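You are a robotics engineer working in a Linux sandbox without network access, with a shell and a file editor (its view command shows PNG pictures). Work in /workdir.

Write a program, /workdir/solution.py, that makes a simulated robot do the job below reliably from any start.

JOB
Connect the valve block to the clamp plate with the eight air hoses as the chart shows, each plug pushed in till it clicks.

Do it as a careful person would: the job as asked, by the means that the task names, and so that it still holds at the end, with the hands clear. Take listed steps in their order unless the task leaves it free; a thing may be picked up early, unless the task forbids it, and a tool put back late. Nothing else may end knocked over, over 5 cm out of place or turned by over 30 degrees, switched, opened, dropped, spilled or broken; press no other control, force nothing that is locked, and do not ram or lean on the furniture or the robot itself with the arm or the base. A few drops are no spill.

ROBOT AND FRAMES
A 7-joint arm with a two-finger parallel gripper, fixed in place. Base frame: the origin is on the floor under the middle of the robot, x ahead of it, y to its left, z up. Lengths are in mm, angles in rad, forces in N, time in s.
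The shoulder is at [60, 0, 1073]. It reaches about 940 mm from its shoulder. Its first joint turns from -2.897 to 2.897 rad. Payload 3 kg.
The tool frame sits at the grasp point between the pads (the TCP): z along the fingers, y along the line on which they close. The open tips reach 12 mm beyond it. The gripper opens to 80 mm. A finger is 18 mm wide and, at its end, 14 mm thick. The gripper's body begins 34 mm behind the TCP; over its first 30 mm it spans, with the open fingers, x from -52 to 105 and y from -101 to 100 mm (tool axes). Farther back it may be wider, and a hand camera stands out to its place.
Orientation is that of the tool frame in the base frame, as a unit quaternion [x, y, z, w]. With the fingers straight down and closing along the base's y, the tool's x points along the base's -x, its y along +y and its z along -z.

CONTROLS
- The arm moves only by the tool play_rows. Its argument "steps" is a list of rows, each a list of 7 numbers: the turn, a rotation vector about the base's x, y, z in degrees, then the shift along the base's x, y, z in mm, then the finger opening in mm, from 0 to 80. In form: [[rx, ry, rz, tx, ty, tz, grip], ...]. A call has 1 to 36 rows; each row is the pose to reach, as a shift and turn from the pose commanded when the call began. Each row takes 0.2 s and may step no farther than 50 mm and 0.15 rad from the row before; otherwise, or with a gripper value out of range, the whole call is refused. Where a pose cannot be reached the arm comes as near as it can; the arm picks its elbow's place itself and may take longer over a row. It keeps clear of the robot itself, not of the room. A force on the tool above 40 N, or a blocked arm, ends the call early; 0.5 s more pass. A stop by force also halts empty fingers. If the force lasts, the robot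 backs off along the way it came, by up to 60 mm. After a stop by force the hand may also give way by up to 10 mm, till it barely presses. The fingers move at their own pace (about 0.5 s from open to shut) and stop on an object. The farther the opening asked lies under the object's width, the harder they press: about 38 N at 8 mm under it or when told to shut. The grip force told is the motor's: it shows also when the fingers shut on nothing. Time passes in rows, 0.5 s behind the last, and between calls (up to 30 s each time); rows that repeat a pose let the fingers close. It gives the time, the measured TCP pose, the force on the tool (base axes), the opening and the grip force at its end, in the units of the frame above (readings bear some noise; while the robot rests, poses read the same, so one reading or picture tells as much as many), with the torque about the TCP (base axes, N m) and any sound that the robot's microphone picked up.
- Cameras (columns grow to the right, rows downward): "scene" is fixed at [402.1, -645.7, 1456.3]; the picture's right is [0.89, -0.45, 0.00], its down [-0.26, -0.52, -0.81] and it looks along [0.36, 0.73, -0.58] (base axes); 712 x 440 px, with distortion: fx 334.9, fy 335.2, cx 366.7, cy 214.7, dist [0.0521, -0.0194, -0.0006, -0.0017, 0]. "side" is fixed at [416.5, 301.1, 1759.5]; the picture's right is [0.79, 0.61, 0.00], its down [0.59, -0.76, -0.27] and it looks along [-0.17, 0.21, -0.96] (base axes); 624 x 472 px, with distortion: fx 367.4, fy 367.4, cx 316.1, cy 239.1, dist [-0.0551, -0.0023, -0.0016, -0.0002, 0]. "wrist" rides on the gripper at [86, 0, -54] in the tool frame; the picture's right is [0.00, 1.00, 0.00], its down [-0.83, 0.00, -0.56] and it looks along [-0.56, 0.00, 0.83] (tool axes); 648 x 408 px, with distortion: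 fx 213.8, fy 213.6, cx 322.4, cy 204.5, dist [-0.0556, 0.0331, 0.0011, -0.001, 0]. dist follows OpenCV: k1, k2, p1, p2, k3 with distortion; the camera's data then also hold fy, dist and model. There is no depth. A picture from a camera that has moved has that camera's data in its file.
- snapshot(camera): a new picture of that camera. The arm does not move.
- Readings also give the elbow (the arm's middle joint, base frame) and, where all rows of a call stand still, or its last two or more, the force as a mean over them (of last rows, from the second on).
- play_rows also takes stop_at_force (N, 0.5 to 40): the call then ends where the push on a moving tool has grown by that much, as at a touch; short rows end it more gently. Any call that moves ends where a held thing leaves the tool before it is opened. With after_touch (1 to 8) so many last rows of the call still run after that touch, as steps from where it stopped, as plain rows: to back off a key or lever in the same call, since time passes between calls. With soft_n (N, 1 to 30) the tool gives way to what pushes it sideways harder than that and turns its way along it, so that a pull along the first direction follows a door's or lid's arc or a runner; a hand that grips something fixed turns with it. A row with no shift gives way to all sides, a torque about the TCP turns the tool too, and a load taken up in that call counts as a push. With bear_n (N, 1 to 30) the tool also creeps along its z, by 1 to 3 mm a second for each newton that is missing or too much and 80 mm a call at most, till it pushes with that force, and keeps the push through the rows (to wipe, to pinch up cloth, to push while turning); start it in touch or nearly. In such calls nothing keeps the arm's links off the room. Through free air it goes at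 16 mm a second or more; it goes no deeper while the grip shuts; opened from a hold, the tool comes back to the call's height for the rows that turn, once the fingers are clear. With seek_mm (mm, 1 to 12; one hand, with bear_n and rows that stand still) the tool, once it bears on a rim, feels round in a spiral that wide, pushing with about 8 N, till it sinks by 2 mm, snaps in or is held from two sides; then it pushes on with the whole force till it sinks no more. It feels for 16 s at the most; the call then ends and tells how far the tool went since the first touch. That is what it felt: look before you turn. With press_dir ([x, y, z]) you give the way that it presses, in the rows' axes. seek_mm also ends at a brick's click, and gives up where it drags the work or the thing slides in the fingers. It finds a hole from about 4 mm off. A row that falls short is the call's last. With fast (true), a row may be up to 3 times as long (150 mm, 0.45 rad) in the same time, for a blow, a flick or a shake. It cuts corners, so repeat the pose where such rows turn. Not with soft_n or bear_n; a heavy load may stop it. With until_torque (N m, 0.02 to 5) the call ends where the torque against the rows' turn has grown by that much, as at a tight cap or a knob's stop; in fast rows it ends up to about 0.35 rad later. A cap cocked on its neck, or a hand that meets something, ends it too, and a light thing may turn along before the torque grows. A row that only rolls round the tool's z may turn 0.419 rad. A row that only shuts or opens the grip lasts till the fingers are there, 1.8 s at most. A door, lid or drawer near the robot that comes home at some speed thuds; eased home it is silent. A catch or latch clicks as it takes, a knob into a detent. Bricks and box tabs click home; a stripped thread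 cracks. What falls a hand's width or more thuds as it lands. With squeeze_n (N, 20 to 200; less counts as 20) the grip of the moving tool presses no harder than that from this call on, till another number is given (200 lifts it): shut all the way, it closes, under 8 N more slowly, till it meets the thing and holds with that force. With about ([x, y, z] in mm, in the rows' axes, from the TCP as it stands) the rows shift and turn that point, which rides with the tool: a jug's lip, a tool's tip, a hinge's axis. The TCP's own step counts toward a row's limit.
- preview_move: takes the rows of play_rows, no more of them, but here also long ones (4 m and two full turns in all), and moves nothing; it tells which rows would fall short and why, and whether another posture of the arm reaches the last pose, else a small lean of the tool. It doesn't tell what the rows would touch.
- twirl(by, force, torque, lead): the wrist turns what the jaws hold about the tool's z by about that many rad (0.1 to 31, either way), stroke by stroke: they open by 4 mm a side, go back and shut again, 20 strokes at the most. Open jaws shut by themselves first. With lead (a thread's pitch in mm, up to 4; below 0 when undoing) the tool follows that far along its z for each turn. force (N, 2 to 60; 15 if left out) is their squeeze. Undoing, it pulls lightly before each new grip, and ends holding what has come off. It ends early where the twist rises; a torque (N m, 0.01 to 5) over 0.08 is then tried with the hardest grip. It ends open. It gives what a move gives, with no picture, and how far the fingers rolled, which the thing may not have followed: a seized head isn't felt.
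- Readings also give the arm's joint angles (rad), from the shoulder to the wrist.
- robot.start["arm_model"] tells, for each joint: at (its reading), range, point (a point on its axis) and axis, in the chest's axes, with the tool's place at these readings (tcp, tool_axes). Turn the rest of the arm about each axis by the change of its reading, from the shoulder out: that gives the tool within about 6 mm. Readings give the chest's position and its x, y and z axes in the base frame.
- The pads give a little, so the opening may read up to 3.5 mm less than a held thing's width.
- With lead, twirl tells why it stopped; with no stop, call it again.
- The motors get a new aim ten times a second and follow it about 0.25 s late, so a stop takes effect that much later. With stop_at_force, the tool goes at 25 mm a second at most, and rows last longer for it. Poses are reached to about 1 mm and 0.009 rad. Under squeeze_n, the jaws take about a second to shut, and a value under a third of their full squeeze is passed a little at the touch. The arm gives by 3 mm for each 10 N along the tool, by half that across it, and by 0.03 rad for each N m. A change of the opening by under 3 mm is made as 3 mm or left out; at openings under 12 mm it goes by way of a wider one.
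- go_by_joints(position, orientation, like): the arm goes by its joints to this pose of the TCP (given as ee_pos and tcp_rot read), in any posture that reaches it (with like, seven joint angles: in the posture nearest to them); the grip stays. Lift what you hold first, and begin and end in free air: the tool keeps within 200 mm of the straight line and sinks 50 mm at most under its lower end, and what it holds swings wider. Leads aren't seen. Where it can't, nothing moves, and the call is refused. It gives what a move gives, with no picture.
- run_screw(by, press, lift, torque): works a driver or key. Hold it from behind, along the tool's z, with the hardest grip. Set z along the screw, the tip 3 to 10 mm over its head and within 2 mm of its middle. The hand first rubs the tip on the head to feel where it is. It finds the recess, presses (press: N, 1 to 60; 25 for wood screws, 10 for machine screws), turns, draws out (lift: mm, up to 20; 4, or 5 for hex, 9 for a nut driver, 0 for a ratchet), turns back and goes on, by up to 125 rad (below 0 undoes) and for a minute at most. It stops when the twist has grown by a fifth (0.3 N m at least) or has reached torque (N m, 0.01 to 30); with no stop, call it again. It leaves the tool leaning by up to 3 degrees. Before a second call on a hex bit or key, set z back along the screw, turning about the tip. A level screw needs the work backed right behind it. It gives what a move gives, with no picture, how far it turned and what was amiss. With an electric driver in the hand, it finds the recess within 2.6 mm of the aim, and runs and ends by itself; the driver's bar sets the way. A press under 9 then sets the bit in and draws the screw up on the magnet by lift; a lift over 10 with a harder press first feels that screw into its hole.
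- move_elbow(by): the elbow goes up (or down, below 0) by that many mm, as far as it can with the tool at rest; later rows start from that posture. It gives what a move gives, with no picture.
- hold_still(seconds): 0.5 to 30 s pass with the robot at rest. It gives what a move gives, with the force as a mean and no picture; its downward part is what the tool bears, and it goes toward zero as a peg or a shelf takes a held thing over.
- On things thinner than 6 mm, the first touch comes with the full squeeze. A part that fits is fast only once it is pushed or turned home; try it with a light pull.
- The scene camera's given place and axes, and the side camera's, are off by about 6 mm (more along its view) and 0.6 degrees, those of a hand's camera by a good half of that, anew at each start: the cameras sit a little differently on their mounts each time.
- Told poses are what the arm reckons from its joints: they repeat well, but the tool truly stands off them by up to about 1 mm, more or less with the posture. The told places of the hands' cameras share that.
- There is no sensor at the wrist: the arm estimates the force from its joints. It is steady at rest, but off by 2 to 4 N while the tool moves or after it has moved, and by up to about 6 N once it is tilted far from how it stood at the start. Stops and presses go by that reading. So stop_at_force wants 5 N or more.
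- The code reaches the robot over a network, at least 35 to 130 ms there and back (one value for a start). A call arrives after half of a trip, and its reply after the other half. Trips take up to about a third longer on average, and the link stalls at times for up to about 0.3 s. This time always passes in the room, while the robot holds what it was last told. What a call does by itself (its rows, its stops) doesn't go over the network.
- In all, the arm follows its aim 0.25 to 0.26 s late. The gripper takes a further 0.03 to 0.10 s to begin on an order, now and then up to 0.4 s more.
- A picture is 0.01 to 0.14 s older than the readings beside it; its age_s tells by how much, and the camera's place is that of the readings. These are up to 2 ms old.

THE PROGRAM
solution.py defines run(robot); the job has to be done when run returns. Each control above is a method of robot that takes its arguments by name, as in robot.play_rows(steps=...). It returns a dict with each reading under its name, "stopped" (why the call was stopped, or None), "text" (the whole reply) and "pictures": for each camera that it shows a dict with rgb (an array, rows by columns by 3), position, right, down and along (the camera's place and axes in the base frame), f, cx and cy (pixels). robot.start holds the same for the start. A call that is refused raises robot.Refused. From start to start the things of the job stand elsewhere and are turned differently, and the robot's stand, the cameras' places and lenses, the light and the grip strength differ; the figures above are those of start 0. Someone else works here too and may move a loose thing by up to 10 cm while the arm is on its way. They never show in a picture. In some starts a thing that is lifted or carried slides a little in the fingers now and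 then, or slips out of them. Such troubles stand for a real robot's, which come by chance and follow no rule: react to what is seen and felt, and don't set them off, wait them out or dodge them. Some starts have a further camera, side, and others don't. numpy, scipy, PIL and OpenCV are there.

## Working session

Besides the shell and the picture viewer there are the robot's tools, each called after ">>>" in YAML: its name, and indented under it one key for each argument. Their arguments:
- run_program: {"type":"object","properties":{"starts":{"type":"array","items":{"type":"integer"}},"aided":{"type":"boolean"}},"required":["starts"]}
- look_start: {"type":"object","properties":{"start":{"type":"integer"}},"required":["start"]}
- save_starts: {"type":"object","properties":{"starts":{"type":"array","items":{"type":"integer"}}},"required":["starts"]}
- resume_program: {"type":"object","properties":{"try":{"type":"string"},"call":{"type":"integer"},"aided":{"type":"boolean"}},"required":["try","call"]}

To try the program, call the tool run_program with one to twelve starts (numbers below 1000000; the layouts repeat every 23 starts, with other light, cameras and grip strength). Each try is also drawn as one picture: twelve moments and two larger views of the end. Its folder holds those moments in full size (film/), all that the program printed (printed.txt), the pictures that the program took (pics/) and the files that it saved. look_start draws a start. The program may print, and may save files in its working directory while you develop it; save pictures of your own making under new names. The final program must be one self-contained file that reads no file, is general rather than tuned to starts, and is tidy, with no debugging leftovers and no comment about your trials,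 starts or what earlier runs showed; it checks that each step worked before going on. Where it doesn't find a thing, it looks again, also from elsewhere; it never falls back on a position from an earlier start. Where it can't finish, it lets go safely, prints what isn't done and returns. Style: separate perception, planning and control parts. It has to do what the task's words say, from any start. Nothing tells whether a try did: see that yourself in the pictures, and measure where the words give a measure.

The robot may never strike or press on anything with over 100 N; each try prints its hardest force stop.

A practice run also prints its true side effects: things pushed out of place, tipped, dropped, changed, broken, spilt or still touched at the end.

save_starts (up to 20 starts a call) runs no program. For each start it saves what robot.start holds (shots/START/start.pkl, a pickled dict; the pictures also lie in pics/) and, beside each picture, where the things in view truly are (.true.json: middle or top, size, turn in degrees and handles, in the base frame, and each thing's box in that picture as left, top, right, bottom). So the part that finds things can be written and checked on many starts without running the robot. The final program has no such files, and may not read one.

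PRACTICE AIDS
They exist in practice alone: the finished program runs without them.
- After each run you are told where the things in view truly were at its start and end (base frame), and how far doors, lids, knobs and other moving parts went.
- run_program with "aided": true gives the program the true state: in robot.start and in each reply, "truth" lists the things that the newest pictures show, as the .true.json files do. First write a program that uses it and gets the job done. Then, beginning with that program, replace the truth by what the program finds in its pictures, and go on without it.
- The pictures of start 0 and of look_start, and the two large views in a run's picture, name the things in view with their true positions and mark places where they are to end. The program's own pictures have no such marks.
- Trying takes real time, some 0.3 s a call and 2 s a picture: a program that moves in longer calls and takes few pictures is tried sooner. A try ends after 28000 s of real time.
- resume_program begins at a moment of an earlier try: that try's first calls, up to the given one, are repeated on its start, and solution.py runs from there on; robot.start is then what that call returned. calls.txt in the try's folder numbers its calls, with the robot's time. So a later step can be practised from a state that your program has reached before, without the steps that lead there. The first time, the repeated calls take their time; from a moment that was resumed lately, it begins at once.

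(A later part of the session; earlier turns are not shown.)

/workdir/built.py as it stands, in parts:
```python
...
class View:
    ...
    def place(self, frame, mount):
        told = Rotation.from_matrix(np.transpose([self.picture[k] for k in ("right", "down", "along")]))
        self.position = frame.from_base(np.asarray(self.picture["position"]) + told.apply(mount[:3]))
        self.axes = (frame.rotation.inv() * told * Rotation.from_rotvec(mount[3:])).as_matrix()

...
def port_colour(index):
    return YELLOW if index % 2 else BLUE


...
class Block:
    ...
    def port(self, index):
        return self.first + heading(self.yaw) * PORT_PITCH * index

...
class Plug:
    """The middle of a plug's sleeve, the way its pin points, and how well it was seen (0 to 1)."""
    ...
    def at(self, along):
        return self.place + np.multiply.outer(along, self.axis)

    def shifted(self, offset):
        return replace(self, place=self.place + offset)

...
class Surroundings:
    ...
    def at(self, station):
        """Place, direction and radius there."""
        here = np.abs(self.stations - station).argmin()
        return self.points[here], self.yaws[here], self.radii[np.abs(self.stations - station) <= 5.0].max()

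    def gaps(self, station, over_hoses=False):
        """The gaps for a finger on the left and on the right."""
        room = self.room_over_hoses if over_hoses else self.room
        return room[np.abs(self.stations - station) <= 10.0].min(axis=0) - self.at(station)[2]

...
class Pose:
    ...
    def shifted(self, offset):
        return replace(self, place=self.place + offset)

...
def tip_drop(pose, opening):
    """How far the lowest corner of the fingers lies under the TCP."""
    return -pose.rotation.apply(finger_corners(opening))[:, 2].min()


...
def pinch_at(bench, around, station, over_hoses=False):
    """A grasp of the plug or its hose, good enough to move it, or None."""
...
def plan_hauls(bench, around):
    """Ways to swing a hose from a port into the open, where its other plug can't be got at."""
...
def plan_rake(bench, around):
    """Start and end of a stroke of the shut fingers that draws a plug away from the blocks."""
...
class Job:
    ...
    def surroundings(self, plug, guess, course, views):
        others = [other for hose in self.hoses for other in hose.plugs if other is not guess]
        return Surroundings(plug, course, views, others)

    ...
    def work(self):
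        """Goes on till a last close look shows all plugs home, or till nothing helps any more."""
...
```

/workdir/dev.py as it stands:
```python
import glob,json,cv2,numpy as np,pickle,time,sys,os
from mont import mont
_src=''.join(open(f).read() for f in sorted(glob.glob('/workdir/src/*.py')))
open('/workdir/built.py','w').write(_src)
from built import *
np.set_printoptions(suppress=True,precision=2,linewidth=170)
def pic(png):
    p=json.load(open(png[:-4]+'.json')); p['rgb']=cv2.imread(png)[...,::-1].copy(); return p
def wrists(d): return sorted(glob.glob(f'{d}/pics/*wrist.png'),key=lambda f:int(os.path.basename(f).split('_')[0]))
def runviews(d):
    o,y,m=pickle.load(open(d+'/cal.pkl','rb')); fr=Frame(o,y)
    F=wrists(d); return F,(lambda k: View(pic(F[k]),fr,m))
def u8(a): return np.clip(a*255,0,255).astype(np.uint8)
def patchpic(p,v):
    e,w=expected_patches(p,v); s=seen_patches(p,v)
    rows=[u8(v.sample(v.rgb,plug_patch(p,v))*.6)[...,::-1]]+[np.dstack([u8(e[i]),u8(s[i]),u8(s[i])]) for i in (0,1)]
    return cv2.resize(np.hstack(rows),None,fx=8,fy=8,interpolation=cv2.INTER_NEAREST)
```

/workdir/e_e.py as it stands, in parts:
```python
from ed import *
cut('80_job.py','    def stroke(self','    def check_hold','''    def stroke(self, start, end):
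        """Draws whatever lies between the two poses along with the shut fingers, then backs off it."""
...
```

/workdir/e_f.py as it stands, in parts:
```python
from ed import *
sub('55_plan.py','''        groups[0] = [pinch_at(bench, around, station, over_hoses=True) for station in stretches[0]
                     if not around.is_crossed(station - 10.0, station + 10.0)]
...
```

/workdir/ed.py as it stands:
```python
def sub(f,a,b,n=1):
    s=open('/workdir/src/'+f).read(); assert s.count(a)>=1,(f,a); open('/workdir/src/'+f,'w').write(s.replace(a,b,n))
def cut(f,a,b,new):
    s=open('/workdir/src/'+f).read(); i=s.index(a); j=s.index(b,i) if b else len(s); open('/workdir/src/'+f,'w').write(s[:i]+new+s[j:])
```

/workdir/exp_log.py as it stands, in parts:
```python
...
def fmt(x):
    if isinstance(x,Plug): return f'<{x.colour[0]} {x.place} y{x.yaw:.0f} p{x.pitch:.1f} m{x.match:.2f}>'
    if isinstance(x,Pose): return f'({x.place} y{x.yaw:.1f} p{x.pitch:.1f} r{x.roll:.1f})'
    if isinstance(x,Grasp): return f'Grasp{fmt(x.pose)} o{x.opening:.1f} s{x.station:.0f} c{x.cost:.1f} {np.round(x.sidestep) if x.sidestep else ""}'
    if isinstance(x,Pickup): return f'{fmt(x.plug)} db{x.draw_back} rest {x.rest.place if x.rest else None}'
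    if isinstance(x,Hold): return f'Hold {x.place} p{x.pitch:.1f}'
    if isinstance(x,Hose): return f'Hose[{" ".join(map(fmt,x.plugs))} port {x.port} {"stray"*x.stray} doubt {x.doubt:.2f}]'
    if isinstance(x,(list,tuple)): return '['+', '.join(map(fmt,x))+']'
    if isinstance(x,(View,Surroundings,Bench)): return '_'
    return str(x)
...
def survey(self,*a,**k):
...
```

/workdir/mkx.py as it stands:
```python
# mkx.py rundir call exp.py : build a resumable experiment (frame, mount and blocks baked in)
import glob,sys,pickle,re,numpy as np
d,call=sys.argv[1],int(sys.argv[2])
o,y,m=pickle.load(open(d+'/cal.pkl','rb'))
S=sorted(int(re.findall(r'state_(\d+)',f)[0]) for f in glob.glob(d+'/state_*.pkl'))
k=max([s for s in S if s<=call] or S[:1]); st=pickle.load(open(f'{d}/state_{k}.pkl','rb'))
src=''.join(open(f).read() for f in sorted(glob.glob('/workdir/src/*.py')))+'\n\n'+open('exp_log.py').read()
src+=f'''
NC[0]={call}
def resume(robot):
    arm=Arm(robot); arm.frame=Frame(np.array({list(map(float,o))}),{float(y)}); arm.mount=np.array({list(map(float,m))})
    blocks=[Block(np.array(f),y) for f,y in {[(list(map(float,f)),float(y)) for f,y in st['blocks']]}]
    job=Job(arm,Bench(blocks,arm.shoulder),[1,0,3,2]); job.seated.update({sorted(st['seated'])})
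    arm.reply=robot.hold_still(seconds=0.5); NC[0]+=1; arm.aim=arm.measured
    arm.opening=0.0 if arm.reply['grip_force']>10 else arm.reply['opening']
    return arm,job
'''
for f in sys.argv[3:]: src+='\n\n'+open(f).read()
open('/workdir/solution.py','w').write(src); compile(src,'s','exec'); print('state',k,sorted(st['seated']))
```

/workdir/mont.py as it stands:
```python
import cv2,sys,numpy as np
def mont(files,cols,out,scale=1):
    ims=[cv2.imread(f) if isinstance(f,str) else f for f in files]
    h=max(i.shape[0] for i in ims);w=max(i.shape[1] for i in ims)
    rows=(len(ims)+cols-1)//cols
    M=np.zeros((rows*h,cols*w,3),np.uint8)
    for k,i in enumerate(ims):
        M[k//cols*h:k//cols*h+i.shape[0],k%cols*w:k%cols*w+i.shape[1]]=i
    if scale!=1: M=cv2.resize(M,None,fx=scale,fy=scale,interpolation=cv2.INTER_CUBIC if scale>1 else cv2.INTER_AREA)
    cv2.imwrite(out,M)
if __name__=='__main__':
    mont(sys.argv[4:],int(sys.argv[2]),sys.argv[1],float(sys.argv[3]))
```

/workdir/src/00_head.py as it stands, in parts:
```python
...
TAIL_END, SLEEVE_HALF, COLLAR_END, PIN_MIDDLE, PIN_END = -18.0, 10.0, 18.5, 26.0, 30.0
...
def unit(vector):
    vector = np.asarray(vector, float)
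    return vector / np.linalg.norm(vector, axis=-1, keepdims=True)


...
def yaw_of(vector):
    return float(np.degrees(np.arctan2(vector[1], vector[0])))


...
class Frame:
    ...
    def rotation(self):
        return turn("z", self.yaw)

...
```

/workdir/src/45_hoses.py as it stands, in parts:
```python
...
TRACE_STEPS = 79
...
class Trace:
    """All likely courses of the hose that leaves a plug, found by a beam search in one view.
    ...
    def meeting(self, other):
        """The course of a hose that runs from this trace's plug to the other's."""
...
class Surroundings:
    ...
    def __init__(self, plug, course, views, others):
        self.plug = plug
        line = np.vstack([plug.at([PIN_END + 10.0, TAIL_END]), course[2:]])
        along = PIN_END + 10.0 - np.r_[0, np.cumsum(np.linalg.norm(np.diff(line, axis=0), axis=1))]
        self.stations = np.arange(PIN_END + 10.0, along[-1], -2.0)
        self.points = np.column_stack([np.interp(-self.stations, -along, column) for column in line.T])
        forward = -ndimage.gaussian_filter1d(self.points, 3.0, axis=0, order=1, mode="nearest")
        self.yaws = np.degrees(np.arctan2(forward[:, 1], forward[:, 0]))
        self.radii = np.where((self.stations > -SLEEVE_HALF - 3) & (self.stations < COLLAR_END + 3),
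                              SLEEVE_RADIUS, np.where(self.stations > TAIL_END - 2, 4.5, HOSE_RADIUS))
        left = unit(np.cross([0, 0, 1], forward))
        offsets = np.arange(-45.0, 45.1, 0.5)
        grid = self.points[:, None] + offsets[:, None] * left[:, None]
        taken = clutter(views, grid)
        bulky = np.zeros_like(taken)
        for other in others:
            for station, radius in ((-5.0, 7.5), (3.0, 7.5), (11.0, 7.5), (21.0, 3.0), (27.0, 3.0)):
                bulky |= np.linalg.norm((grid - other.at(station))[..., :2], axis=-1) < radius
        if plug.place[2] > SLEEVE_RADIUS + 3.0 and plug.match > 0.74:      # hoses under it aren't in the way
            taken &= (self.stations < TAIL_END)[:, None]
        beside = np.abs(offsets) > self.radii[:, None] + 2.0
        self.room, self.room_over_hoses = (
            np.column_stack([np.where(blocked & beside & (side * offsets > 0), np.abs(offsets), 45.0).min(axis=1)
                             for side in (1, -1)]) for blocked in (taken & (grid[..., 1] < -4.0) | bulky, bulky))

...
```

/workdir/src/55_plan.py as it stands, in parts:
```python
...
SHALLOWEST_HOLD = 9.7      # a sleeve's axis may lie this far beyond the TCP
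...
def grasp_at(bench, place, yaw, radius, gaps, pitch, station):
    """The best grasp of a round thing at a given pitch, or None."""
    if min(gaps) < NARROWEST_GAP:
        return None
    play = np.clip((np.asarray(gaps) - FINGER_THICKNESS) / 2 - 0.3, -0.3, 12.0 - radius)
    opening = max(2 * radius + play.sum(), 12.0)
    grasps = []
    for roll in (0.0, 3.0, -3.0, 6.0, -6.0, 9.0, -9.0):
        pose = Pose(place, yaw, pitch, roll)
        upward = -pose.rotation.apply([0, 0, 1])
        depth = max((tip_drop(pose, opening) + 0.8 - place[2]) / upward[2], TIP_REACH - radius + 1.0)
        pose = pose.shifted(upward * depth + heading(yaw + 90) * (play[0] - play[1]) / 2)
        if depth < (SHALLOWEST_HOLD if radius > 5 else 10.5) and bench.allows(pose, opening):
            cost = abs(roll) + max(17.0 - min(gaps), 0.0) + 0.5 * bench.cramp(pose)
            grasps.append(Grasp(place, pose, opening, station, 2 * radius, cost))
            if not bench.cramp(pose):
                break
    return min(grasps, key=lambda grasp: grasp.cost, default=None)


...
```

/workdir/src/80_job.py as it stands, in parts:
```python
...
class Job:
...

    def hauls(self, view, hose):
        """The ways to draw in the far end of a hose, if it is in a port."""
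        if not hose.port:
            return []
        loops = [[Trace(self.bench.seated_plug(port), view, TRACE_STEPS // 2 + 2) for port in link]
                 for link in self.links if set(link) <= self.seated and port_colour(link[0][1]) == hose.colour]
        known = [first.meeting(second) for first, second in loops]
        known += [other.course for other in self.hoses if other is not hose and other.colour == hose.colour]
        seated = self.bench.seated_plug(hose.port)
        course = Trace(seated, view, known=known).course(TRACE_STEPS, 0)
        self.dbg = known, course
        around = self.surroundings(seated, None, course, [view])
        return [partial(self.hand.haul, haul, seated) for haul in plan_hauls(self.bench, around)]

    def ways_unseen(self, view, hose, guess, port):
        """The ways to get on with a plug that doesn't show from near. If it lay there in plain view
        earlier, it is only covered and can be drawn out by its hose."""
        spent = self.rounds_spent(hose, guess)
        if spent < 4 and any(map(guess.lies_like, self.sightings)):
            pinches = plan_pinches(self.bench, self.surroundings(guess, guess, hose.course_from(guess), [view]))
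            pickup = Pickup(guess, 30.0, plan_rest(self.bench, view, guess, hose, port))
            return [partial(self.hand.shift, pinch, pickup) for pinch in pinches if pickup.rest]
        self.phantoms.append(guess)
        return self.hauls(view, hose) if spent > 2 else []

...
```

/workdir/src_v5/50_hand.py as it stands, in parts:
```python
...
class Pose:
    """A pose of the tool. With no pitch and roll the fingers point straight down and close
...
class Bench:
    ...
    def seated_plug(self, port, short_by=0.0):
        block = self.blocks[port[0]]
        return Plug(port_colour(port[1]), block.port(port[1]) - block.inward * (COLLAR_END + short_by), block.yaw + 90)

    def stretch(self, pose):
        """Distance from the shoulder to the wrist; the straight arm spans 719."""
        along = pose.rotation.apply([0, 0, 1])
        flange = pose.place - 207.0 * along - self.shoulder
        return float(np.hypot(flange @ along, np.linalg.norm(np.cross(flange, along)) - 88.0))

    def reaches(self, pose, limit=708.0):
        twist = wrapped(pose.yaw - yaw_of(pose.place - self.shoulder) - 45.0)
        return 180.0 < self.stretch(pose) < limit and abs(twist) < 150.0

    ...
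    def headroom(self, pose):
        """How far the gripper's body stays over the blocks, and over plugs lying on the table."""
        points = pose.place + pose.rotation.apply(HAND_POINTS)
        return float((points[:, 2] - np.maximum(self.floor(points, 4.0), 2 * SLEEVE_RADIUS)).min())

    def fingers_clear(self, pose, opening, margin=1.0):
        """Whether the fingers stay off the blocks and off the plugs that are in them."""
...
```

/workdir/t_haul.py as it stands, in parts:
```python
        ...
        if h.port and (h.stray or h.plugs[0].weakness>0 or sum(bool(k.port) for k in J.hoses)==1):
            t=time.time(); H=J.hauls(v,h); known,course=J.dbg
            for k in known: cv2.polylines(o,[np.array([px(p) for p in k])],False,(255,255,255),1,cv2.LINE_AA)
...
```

View /workdir/v/m.png

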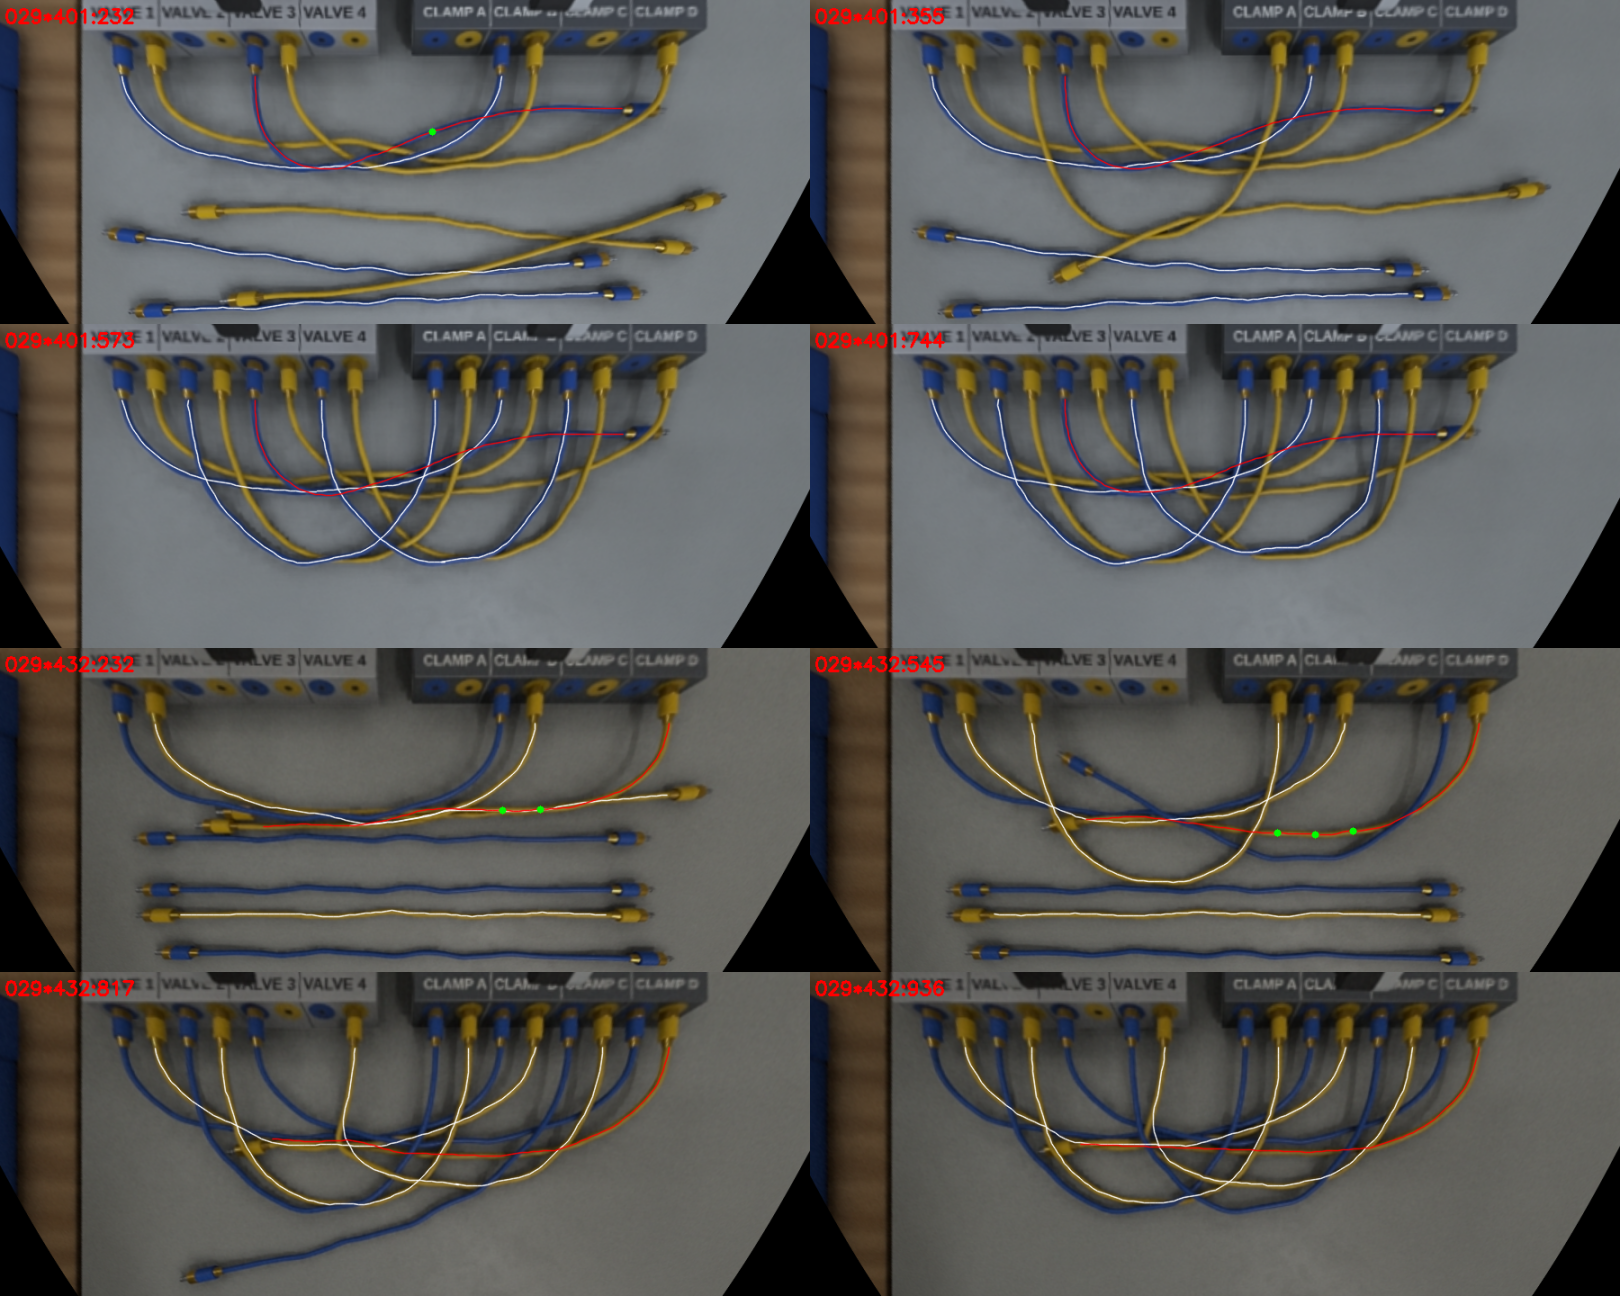

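```bash
cd /workdir; cat >> t_haul.py <<'E'
if os.environ.get('DBG'):
    ar=J.surroundings(B.seated_plug(h0),None,course,[v])
    for s in np.arange(-150,-470,-12.):
        p,y,r=ar.at(s); g=ar.gaps(s); po=Pose(np.r_[p[:2],13.],y)
        print(s,p.round(),round(y),g,bool(pinch_at(B,ar,s)),round(B.stretch(po)),B.reaches(po),round(B.headroom(po),1),B.fingers_clear(po,20))
E
sed -i 's/t=time.time(); H=/h0=h.port; t=time.time(); H=/' t_haul.py; DBG=1 python3 t_haul.py 029*401:573 | awk 'NR>12'; DBG=1 python3 t_haul.py 029*432:817 | head -18; grep -n "BLOCK_HEIGHT\|FITTINGS" src/00_head.py src/20_blocks.py src/50_hand.py | head -4
```

```text
-282.0 [326. -92.   4.] -156 [2.5 2.5] False 580 True -0.0 True
-294.0 [337. -87.   4.] -158 [ 2.5 10. ] False 589 True -0.0 True
-306.0 [349. -83.   4.] -162 [2.5 2.5] False 597 True -0.0 True
-318.0 [360. -80.   4.] -162 [2.5 2.5] False 605 True -0.0 True
-330.0 [371. -76.   4.] -164 [2.5 2.5] False 613 True -0.0 True
-342.0 [383. -73.   4.] -168 [13.   2.5] False 621 True -0.0 False
-354.0 [395. -71.   4.] -168 [7. 3.] False 628 True -0.0 False
-366.0 [407. -68.   4.] -168 [ 2.5 17.5] False 636 True -0.0 False
-378.0 [418. -66.   4.] -169 [2.5 2.5] False 644 True -0.0 False
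-390.0 [430. -64.   4.] -173 [2.5 2.5] False 651 True -0.0 False
-402.0 [442. -63.   4.] -175 [37.  6.] False 659 True -0.0 False
-414.0 [454. -62.   4.] -179 [ 2.5 41.5] False 665 True 0.0 False
-426.0 [466. -62.   4.] -180 [2.5 2.5] False 672 True -0.0 False
-438.0 [478. -62.   4.] 180 [2.5 2.5] False 678 True -0.0 False
-450.0 [490. -62.   4.] 180 [ 2.5 41.5] False 685 True -0.0 False
-462.0 [502. -62.   4.] 180 [2.5 2.5] False 692 True -0.0 False
029*432:817 (1, 7) 2.0 []
-150.0 [ 481. -129.    5.] 22 [ 2.5 41.5] False 571 True 32.0 True
-162.0 [ 469. -133.    5.] 18 [ 2.5 41.5] False 562 True 32.0 True
-174.0 [ 458. -137.    4.] 13 [2.5 2.5] False 554 True 32.0 True
-186.0 [ 446. -138.    4.] 5 [10.   2.5] False 547 True 32.0 True
-198.0 [ 434. -139.    4.] 4 [2.5 7.5] False 541 True 32.0 True
-210.0 [ 422. -140.    4.] 6 [2.5 2.5] False 535 True 32.0 True
-222.0 [ 410. -142.    4.] 9 [2.5 2.5] False 529 True 32.0 True
-234.0 [ 398. -144.    4.] 5 [10.5  2.5] False 523 True 32.0 True
-246.0 [ 386. -144.    4.] -1 [9.5 8.5] False 518 True 32.0 True
-258.0 [ 374. -144.    4.] -2 [ 9.5 21. ] False 514 True 32.0 True
-270.0 [ 362. -143.    4.] -2 [10. 27.] False 510 True 32.0 True
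-282.0 [ 350. -143.    4.] -2 [ 9.5 26. ] False 506 True 32.0 True
-294.0 [ 338. -142.    4.] -2 [2.5 2.5] False 503 True 32.0 True
-306.0 [ 326. -142.    4.] -2 [2.5 2.5] False 500 True 32.0 True
-318.0 [ 314. -141.    4.] -2 [2.5 2.5] False 497 True 32.0 True
-330.0 [ 302. -141.    4.] -2 [2.5 2.5] False 494 True 32.0 True
-342.0 [ 290. -141.    4.] -4 [2.5 2.5] False 492 True 32.0 True
src/00_head.py:26:BLOCK_HEIGHT = 47.0
src/00_head.py:29:FITTINGS_FRONT = 50.0      # solenoids and clamps stand on the blocks from this far back
src/00_head.py:30:FITTINGS_HEIGHT = (76.0, 85.0)
src/20_blocks.py:82:        top = [[block.port(i) + block.inward * depth + [0, 0, BLOCK_HEIGHT - PORT_HEIGHT]
```

```bash
cd /workdir; cat > /tmp/p.py <<'E'
from ed import *
sub('45_hoses.py','beside = np.abs(offsets) > self.radii[:, None] + 2.0','beside = np.abs(offsets) > (self.radii + np.where(self.stations > TAIL_END - 2, 2.0, 4.0))[:, None]')
cut('80_job.py','    def hauls(self','    def ways_unseen','''    def follow(self, view, hose):
        """The whole course of a hose from its port, told apart from the others of its colour."""
        loops = [[Trace(self.bench.seated_plug(port), view, TRACE_STEPS // 2 + 2) for port in link]
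                 for link in self.links if set(link) <= self.seated and port_colour(link[0][1]) == hose.colour]
        known = [first.meeting(second) for first, second in loops]
        known += [other.course for other in self.hoses if other is not hose and other.colour == hose.colour]
        return Trace(self.bench.seated_plug(hose.port), view, known=known).course(TRACE_STEPS, 0)

    def hauls(self, view, hose):
        """The ways to draw in the far end of a hose, if it is in a port."""
        if not hose.port:
            return []
        seated, course = self.bench.seated_plug(hose.port), self.follow(view, hose)
        hauls = [partial(self.hand.haul, haul, seated)
                 for haul in plan_hauls(self.bench, self.surroundings(seated, None, course, [view]))]
        onward = unit(course[-1] - course[-4])
        end = Plug(hose.colour, course[-1] - TAIL_END * onward, yaw_of(onward))
        rake = end.place[1] > -75.0 and plan_rake(self.bench, self.surroundings(end, None, course[::-1], [view]))
        return hauls[:1] + [partial(self.hand.stroke, *stroke) for stroke in [rake] if stroke] + hauls[1:]

''')
E
PYTHONPATH=. python3 /tmp/p.py
python3 - <<'E'
s=open('t_haul.py').read()
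s=s.replace("known,course=J.dbg","known,course=[],J.follow(v,h); R=[w.args for w in H if len(w.args)==2 and isinstance(w.args[0],Pose)]; H=[w for w in H if isinstance(w.args[0],Haul)]; print('  rake',[(a.place.round(),b.place.round()) for a,b in R])")
open('t_haul.py','w').write(s)
E
python3 t_haul.py 029*401:232 029*401:355 029*401:573 029*401:744 029*432:232 029*432:545 029*432:817 029*432:936
```

```text
  rake [(array([529., -40.,  15.]), array([529., -69.,  15.]))]
029*401:232 (0, 4) 2.2 [(-278, [264.0, -100.0, 143.0], [341.0, -171.0]), (-152, [172.0, -130.0, 74.0], [221.0, -133.0]), (-278, [264.0, -100.0, 143.0], [357.0, -125.0])]
  rake [(array([530., -42.,  15.]), array([530., -71.,  15.]))]
029*401:355 (0, 4) 1.7 []
  rake [(array([525., -42.,  15.]), array([525., -71.,  15.]))]
029*401:573 (0, 4) 3.6 []
  rake [(array([527., -42.,  15.]), array([527., -71.,  15.]))]
029*401:744 (0, 4) 3.9 []
  rake []
029*432:232 (1, 7) 1.7 [(-224, [444.0, -124.0, 113.0], [405.0, -158.0]), (-182, [476.0, -115.0, 90.0], [445.0, -145.0]), (-224, [444.0, -124.0, 113.0], [391.0, -125.0])]
  rake []
029*432:545 (1, 7) 2.9 [(-278, [416.0, -145.0, 143.0], [353.0, -171.0]), (-236, [449.0, -145.0, 120.0], [394.0, -161.0]), (-194, [481.0, -135.0, 97.0], [434.0, -149.0])]
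  rake []
029*432:817 (1, 7) 2.8 []
  rake []
029*432:936 (1, 7) 3.7 []
```

```bash
cd /workdir; sed -i 's/print(s,p.round(),round(y),g,bool(pinch_at(B,ar,s)),round(B.stretch(po)),B.reaches(po),round(B.headroom(po),1),B.fingers_clear(po,20))/print(s,p.round(),round(y),g,bool(pinch_at(B,ar,s)),round(B.stretch(po)),B.reaches(po),[(round(B.headroom(replace(po,roll=r).shifted([0,0,1.4])),1),B.fingers_clear(replace(po,roll=r),20)) for r in (-3,3)])/' t_haul.py; DBG=1 python3 t_haul.py 029*401:232 | awk 'NR>19';  DBG=1 python3 t_haul.py 029*432:936 | cut -c1-60 | awk 'NR>2' | head -26; sed -n 30,58p src/50_hand.py
```

```text
-354.0 [393. -67.   4.] -168 [16.   4.5] False 631 True [(4.5, False), (-3.9, False)]
-366.0 [405. -64.   4.] -171 [ 5.  11.5] False 639 True [(4.5, False), (-3.9, False)]
-378.0 [417. -63.   4.] -174 [4.5 4.5] False 646 True [(4.5, False), (-3.9, False)]
-390.0 [429. -61.   4.] -174 [4.5 4.5] False 653 True [(4.5, False), (-3.9, False)]
-402.0 [441. -60.   4.] -175 [41.5  4.5] False 660 True [(4.5, False), (-3.9, False)]
-414.0 [453. -59.   4.] -179 [41.5 41.5] False 667 True [(4.5, True), (-3.9, True)]
-426.0 [465. -59.   4.] -180 [39.  41.5] False 673 True [(4.5, True), (-3.9, True)]
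-438.0 [477. -59.   4.] 180 [35.  41.5] False 680 True [(4.5, True), (-3.9, True)]
-450.0 [489. -59.   4.] 180 [31.5 41.5] False 686 True [(4.5, True), (-3.9, True)]
-462.0 [501. -59.   4.] 180 [26.5 41.5] False 693 True [(4.5, True), (-3.9, True)]
-150.0 [ 481. -129.    5.] 18 [ 4.5 41.5] False 572 True [(2
-162.0 [ 469. -133.    5.] 17 [ 4.5 41.5] False 563 True [(2
-174.0 [ 458. -135.    4.] 8 [4.5 4.5] False 555 True [(28.1
-186.0 [ 446. -136.    4.] 4 [4.5 4.5] False 549 True [(28.1
-198.0 [ 434. -137.    4.] 4 [4.5 4.5] False 543 True [(28.1
-210.0 [ 422. -138.    4.] 4 [9.  4.5] False 537 True [(28.1
-222.0 [ 410. -139.    4.] 4 [ 7.  10.5] False 531 True [(28
-234.0 [ 398. -140.    4.] 2 [ 5.  23.5] False 526 True [(28
-246.0 [ 386. -139.    4.] -2 [ 4.5 25. ] False 522 True [(2
-258.0 [ 374. -139.    4.] -2 [ 4.5 29. ] False 518 True [(2
-270.0 [ 362. -138.    4.] -2 [ 5. 32.] False 514 True [(28.
-282.0 [ 350. -138.    4.] -2 [ 4.5 31.5] False 510 True [(2
-294.0 [ 338. -138.    4.] -2 [4.5 4.5] False 507 True [(28.
-306.0 [ 326. -137.    4.] -2 [4.5 4.5] False 504 True [(28.
-318.0 [ 314. -137.    4.] -2 [4.5 4.5] False 501 True [(28.
-330.0 [ 302. -136.    4.] -2 [4.5 4.5] False 498 True [(28.
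-342.0 [ 290. -136.    4.] -2 [4.5 4.5] False 496 True [(28.
-354.0 [ 278. -136.    4.] -2 [4.5 7.5] False 494 True [(28.
-366.0 [ 266. -135.    4.] -2 [ 4.5 16.5] False 492 True [(2
-378.0 [ 254. -135.    4.] -2 [ 4.5 11. ] False 490 True [(2
-390.0 [ 242. -134.    4.] -2 [4.5 4.5] False 489 True [(28.
-402.0 [ 230. -134.    4.] -2 [6.  4.5] False 488 True [(28.
-414.0 [ 218. -133.    4.] -2 [4.5 4.5] False 487 True [(28.
-426.0 [ 206. -133.    4.] -2 [ 4.5 41.5] False 486 True [(2
-438.0 [ 194. -133.    4.] -2 [ 5.5 41.5] False 486 True [(2
-450.0 [ 182. -132.    4.] -2 [ 5.  41.5] False 485 True [(2

    def shifted(self, offset):
        return replace(self, place=self.place + offset)

    def at_height(self, z):
        return replace(self, place=np.r_[self.place[:2], z])

    def between(self, other, share):
        return Pose(*(a + (b - a) * share for a, b in zip(vars(self).values(), vars(other).values())))


def camera_pose(place, yaw, pitch):
    """The pose of the tool that puts its camera at a place."""
    pose = Pose(place, yaw, pitch)
    return pose.shifted(-pose.rotation.apply(CAMERA_IN_TOOL))


# The underside of the gripper's body and of its camera, in the tool frame.
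HAND_POINTS = np.array([[x, y, -34.0] for x in (-32, -16, 0, 16, 32) for y in np.linspace(-101, 101, 21)]
                       + [[x, y, -42.0] for x in (-52, 75, 105) for y in (-16, 16)])


def finger_corners(opening):
    half = opening / 2 + FINGER_THICKNESS
    return np.array([[x, y, z] for x in (-FINGER_HALF_WIDTH, FINGER_HALF_WIDTH) for y in (-half, half)
                     for z in (TIP_REACH, -30.0)])


def tip_drop(pose, opening):
```

```bash
cd /workdir; cat >> t_haul.py <<'E'
if os.environ.get('DBG2'):
    ar=J.surroundings(B.seated_plug(h0),None,course,[v])
    p,y,r=ar.at(-426.); print(p,y,r,ar.gaps(-426.))
    for roll in (0,3,-3,6,-6):
        po=Pose(np.r_[p[:2],4.],y,0,roll); up=-po.rotation.apply([0,0,1]); dep=(tip_drop(po,24)+.8-4)/up[2]; q=po.shifted(up*dep)
        print(roll,dep,q.place,B.reaches(q),B.stretch(q),B.headroom(q),B.fingers_clear(q,24))
E
DBG2=1 python3 t_haul.py 029*401:232
```

```text
  rake [(array([529., -40.,  15.]), array([529., -69.,  15.]))]
029*401:232 (0, 4) 2.0 [(-278, [264.0, -100.0, 143.0], [341.0, -171.0]), (-152, [172.0, -130.0, 74.0], [221.0, -133.0]), (-278, [264.0, -100.0, 143.0], [357.0, -125.0])]
[464.7  -59.46   3.5 ] -179.98585380647867 3.5 [39.  41.5]
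0 8.800000000000002 [464.7  -59.46  12.8 ] True 673.145101251081 -0.20000000000000284 True
3 10.105802974882685 [464.7  -58.93  14.09] True 681.8808988977369 -4.2405740757533295 True
-3 10.105802974882685 [464.7  -59.99  14.09] True 664.3243996338751 4.216916453106393 True
6 11.409979387038662 [464.7  -58.27  15.35] True 691.0721155666618 -8.396156021401083 True
-6 11.409979387038662 [464.7  -60.65  15.35] True 655.756623101959 9.551381121655027 True
```

```bash
cd /workdir; cat > /tmp/p.py <<'E'
from ed import *
sub('55_plan.py','''    grasps = []
    for roll in (0.0, 3.0''','''    clearance, shallowest = (0.8, SHALLOWEST_HOLD) if radius > 5 else (0.4, 10.5)
    grasps = []
    for roll in (0.0, 3.0''')
sub('55_plan.py','(tip_drop(pose, opening) + 0.8 - place[2])','(tip_drop(pose, opening) + clearance - place[2])')
sub('55_plan.py','if depth < (SHALLOWEST_HOLD if radius > 5 else 10.5) and','if depth < shallowest and')
E
PYTHONPATH=. python3 /tmp/p.py; python3 t_haul.py 029*401:232 029*401:573 | grep -v rake
python3 - <<'E'
s=open('exp_log.py').read()
s=s.replace("    if isinstance(x,Pickup)","    if isinstance(x,Haul): return f'{fmt(x.pinch)} top {fmt(x.top)} goal {fmt(x.goal)}'\n    if isinstance(x,Pickup)")
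open('exp_log.py','w').write(s)
E
cat > x1.py <<'E'
MOST_ROUNDS=3
def run(robot):
    arm,job=resume(robot)
    job.work(); job.survey()
E
python3 mkx.py runs/029_start401 232 x1.py
```

```text
029*401:232 (0, 4) 2.4 [(-458, [468.0, -90.0, 72.0], [518.0, -206.0]), (-416, [414.0, -90.0, 102.0], [476.0, -199.0]), (-278, [264.0, -100.0, 143.0], [341.0, -171.0])]
029*401:573 (0, 4) 4.8 []
state 232 [(0, 0), (0, 1), (0, 4), (0, 5), (1, 2), (1, 3), (1, 7)]
```

>>> resume_program:
  try: "029_start401"
  call: 232

```text
start 401: the program ran to its end; ended at 652 s after 60 calls; force stops 0; side effects: none; picture: runs/030_start401/film.png
truly, at the start (base frame, mm): blue air hose middle [271.0, 417.0, 744.0]; blue hose plug middle [12.0, 408.0, 747.0], turned -93.0 degrees; blue hose plug middle [531.0, 427.0, 747.0], turned -96.0 degrees; yellow air hose middle [368.0, 461.0, 748.0]; yellow hose plug middle [112.0, 421.0, 748.0], turned -84.0 degrees; yellow hose plug middle [619.0, 528.0, 747.0], turned 106.0 degrees; blue air hose middle [240.0, 461.0, 744.0]; blue hose plug middle [-17.0, 491.0, 747.0], turned -101.0 degrees; blue hose plug middle [498.0, 463.0, 747.0], turned -80.0 degrees; yellow air hose middle [328.0, 505.0, 744.0]; yellow hose plug middle [70.0, 520.0, 747.0], turned -91.0 degrees; yellow hose plug middle [587.0, 478.0, 747.0], turned -96.0 degrees; blue air hose middle [254.0, 553.0, 746.0]; blue hose plug middle [-2.0, 544.0, 747.0], turned -92.0 degrees; blue hose plug middle [491.0, 637.0, 748.0], turned 125.0 degrees; yellow air hose middle [280.0, 569.0, 744.0]
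truly, at the end (base frame, mm): blue air hose middle [271.0, 418.0, 744.0]; blue hose plug middle [12.0, 408.0, 748.0], turned 106.0 degrees; blue hose plug middle [531.0, 427.0, 748.0], turned -100.0 degrees; yellow air hose middle [368.0, 469.0, 747.0]; yellow hose plug middle [112.0, 430.0, 748.0], turned -83.0 degrees; yellow hose plug middle [622.0, 526.0, 748.0], turned 101.0 degrees; blue air hose middle [240.0, 461.0, 744.0]; blue hose plug middle [-18.0, 492.0, 748.0], turned 94.0 degrees; blue hose plug middle [499.0, 450.0, 748.0], turned -94.0 degrees; yellow air hose middle [327.0, 500.0, 744.0]; yellow hose plug middle [68.0, 512.0, 748.0], turned 91.0 degrees; yellow hose plug middle [583.0, 460.0, 748.0], turned -102.0 degrees; blue air hose middle [329.0, 594.0, 759.0]; blue hose plug middle [137.0, 680.0, 770.0], turned 1.0 degrees; blue hose plug middle [524.0, 679.0, 770.0], turned -1.0 degrees; yellow air hose middle [361.0, 589.0, 757.0]
```

```bash
cd /workdir; sed -i 's/MOST_ROUNDS=3/MOST_ROUNDS=5/' x1.py; python3 mkx.py runs/029_start432 232 x1.py
```

```text
state 232 [(0, 0), (0, 1), (1, 2), (1, 3), (1, 7)]
```

>>> resume_program:
  try: "029_start432"
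  call: 232

```text
start 432: the program ran to its end; ended at 768 s after 91 calls; force stops 0; side effects: none; picture: runs/031_start432/film.png
truly, at the start (base frame, mm): blue air hose middle [201.0, 412.0, 744.0]; blue hose plug middle [-59.0, 415.0, 747.0], turned -91.0 degrees; blue hose plug middle [461.0, 408.0, 747.0], turned -92.0 degrees; yellow air hose middle [180.0, 456.0, 744.0]; yellow hose plug middle [-80.0, 456.0, 747.0], turned -92.0 degrees; yellow hose plug middle [440.0, 456.0, 747.0], turned -91.0 degrees; blue air hose middle [180.0, 484.0, 744.0]; blue hose plug middle [-80.0, 484.0, 747.0], turned -90.0 degrees; blue hose plug middle [440.0, 484.0, 747.0], turned -91.0 degrees; yellow air hose middle [244.0, 631.0, 744.0]; yellow hose plug middle [-15.0, 641.0, 747.0], turned -109.0 degrees; yellow hose plug middle [504.0, 613.0, 747.0], turned -107.0 degrees; blue air hose middle [180.0, 540.0, 744.0]; blue hose plug middle [-80.0, 540.0, 747.0], turned -90.0 degrees; blue hose plug middle [440.0, 540.0, 747.0], turned -91.0 degrees; yellow air hose middle [245.0, 569.0, 744.0]
truly, at the end (base frame, mm): blue air hose middle [201.0, 412.0, 744.0]; blue hose plug middle [-59.0, 415.0, 747.0], turned -91.0 degrees; blue hose plug middle [461.0, 408.0, 747.0], turned -92.0 degrees; yellow air hose middle [180.0, 456.0, 744.0]; yellow hose plug middle [-80.0, 456.0, 747.0], turned -92.0 degrees; yellow hose plug middle [440.0, 456.0, 747.0], turned -91.0 degrees; blue air hose middle [180.0, 484.0, 744.0]; blue hose plug middle [-80.0, 484.0, 747.0], turned -90.0 degrees; blue hose plug middle [440.0, 484.0, 747.0], turned -91.0 degrees; yellow air hose middle [130.0, 589.0, 754.0]; yellow hose plug middle [-64.0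, 680.0, 770.0], turned 90.0 degrees; yellow hose plug middle [322.0, 679.0, 770.0], turned -40.0 degrees; blue air hose middle [230.0, 590.0, 760.0]; blue hose plug middle [37.0, 680.0, 770.0], turned 44.0 degrees; blue hose plug middle [424.0, 679.0, 770.0], turned -49.0 degrees; yellow air hose middle [256.0, 542.0, 744.0]
```

```bash
cd /workdir; python3 sm.py runs/030_start401 runs/031_start432; python3 - <<'E'
import glob
from mont import mont
mont(sorted(glob.glob('runs/030_start401/map_*.jpg'))[:3]+sorted(glob.glob('runs/031_start432/map_*.jpg'))[:5],2,'v/m.png',0.8)
E
```

```text
== runs/030_start401
239/p3 n7 stray b(136,-18,90).00>16 haul s-458 {off 3.0}
253/p5 n7 b(570,-206,-6).95>16 g16,8 shift s-110 {off -1.5}
270/p9 n7 b(565,-138,342).85>16 z11.p-10.6 g38,38 s0 {seek} OK5
292/p13 n8
== runs/031_start432
239/p3 n5 doubt0.13 y(111,-130,160).65>05 UNSEEN
250/p8 n5 stray y(558,-18,90).00>05 haul s-224 {off 0.0}
264/p10 n5 doubt0.02 b(19,-160,177).95>04 g32,38 s0 {seek} OK7
288/p14 n6 b(552,-165,-6).94>16 g29,28 s0 {seek} OK5 {joints 0.976 0.461 > 1.335 0.051 }
311/p18 n7 y(127,-136,184).65>05 z9.3p-8.1 g6,2 X s0[-32. -12.] MISS
323/p21 n7
```

View /workdir/v/m.png

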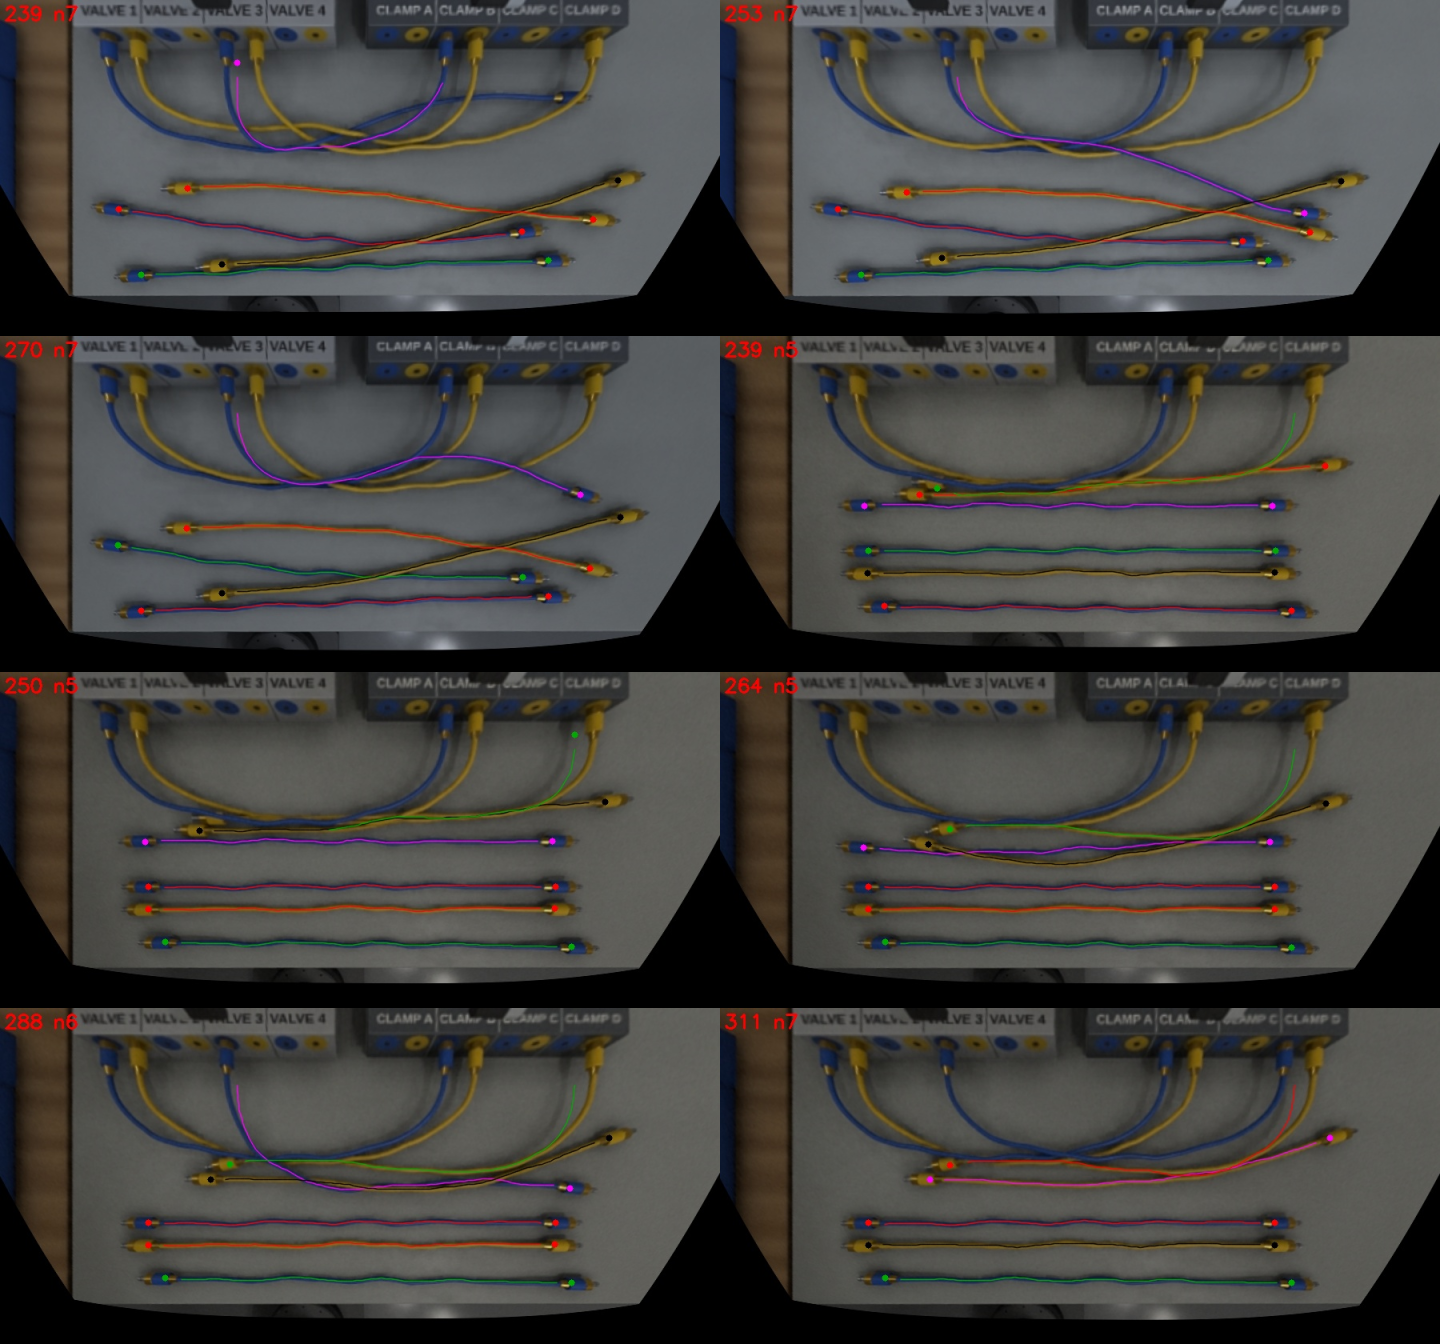

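```bash
cd /workdir; sed -n '/SURVEY call 311/,/SURVEY call 323/p' runs/031_start432/log.txt | cut -c1-190 | sed -n 4,22p; sed -n '/SURVEY call 278/,/SURVEY call 293/p' runs/029_start432/log.txt | cut -c1-190 | sed -n '/gaps/,/< take/p';  sed -n '/SURVEY call 434/,/SURVEY call 445/p' runs/029_start432/log.txt | cut -c1-190 | sed -n '/gaps/,/< take/p'
```

```text
  > examine [<y [ 126.8 -135.6    7.5] y184 p0.0 m0.65>, _]
    #312 751s n16 ([  82.9 -138.5   95.1] y183.8 p-14.9 r0.0) F [ 0. -0.  0.] o 49.7 0.0   
    #313 pic 19
    #314 753s n4 ([ 127.7 -134.7   75.7] y184.9 p-0.1 r-0.1) F [-1.  1.  0.] o 49.7 0.0   
    #315 pic 20
  < examine [<y [ 127.3 -135.     9.3] y186 p-8.1 m0.77>, _] 
  gaps [6.5 2.5] [37.5 37.5] crossed True
  > plug_in [Grasp([ 126.6 -135.1   14.7] y186.4 p-8.1 r0.0) o17.4 s0 c12.3 [-32. -12.], <y [ 127.3 -135.     9.3] y186 p-8.1 m0.77> db30.0 rest [202.5 -66.5   7.5], [0, 5]]
  > take [Grasp([ 126.6 -135.1   14.7] y186.4 p-8.1 r0.0) o17.4 s0 c12.3 [-32. -12.], <y [ 127.3 -135.     9.3] y186 p-8.1 m0.77>]
    #316 756s n5 ([ 122.2 -135.5   40. ] y186.4 p-7.9 r0.2) F [ 0. -2.  1.] o 17.7 0.1   
    #317 758s n5 ([ 127.  -134.9   23.3] y186.4 p-7.8 r0.1) F [-1. -1.  4.] o 18.1 1.3 {'stop_at_force': 8.0}  
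    #318 760s n11 ([ 125.2 -123.2   23.1] y186.4 p-7.8 r0.1) F [-1.  1.  2.] o 17.8 0.4 {'stop_at_force': 12.0}  
    #319 762s n2 ([ 125.2 -122.9   21.5] y186.4 p-7.9 r0.2) F [-1. -1.  4.] o 17.9 0.4 {'stop_at_force': 10.0} STOP stopped in row 2: the force on the tool changed by as much as was asked; t
    #320 763s n2 ([ 124.9 -123.2   21.2] y186.4 p-8.4 r-0.4) F [-0. -3.  5.] o 17.9 0.4 {'stop_at_force': 10.0} STOP stopped in row 2: the force on the tool changed by as much as was asked; 
    #321 765s n5 ([ 116.6 -125.5   94.2] y186.4 p-8.2 r0.5) F [-1. -0. -0.] o 17.7 0.1   
  < take False 
  < plug_in False 
    #322 768s n16 ([ 280.8 -113.2  244.9] y90.2 p-14.5 r0.4) F [ 1. -1.  1.] o 80.0 0.1   
    #323 pic 21
  gaps [29.   7.5] [37.5  8. ] crossed False
  > plug_in [Grasp([ 114.7 -171.    13. ] y172.0 p0.0 r0.0) o19.2 s-4 c5.5 , <b [ 111.1 -168.1    7.5] y172 p0.0 m0.97> db0.0 rest [125.1 -73.2   7.5], [0, 4]]
  > take [Grasp([ 114.7 -171.    13. ] y172.0 p0.0 r0.0) o19.2 s-4 c5.5 , <b [ 111.1 -168.1    7.5] y172 p0.0 m0.97>]
    #283 661s n4 ([ 114.8 -170.6   38.7] y171.9 p-0.2 r-0.1) F [-1. -1.  2.] o 18.7 0.1   
    #284 663s n7 ([ 115.1 -169.9   23.2] y171.9 p-0.2 r-0.2) F [-1. -1.  4.] o 18.7 0.0 {'stop_at_force': 10.0} STOP stopped in row 6: the force on the tool changed by as much as was asked; 
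    #285 664s n3 ([ 116.2 -170.1   23.1] y171.8 p0.2 r0.0) F [ 1. -1.  6.] o 18.9 0.2 {'stop_at_force': 10.0} STOP stopped in row 3: the force on the tool changed by as much as was asked; th
    #286 666s n5 ([ 114.8 -171.    93.8] y171.9 p0.2 r0.1) F [-1. -1. -2.] o 18.7 0.1   
  < take False 
  gaps [22.  37.5] [22.  37.5] crossed False
  > plug_in [Grasp([ 129.4 -101.6   17.5] y158.9 p-11.3 r-3.0) o21.7 s-7 c3.0 , <b [ 123.7 -100.3   10.8] y159 p-11.3 m0.90> db0.0 rest [147.9 -83.6   7.5], [0, 4]]
  > take [Grasp([ 129.4 -101.6   17.5] y158.9 p-11.3 r-3.0) o21.7 s-7 c3.0 , <b [ 123.7 -100.3   10.8] y159 p-11.3 m0.90>]
    #439 1068s n5 ([ 124.  -101.5   42.6] y158.7 p-11.3 r-2.7) F [-2.  1.  0.] o 21.7 0.0   
    #440 1070s n7 ([126.9 -99.7  29. ] y158.7 p-11.2 r-2.7) F [-1.  1.  2.] o 21.4 0.0 {'stop_at_force': 10.0} STOP stopped in row 7: the force on the tool changed by as much as was asked; t
    #441 1071s n3 ([127.9 -99.5  27.4] y158.6 p-10.8 r-3.0) F [-2.  2.  4.] o 21.4 0.1 {'stop_at_force': 10.0} STOP stopped in row 3: the force on the tool changed by as much as was asked; t
    #442 1073s n3 ([128.  -99.5  27.2] y159.1 p-11.4 r-3.2) F [-1.  2.  4.] o 21.4 0.1 {'stop_at_force': 10.0} STOP stopped in row 3: the force on the tool changed by as much as was asked; t
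    #443 1074s n5 ([ 116.4 -100.3   93.7] y159.0 p-11.5 r-0.1) F [-1. -1. -2.] o 21.7 0.0   
  < take False 
```

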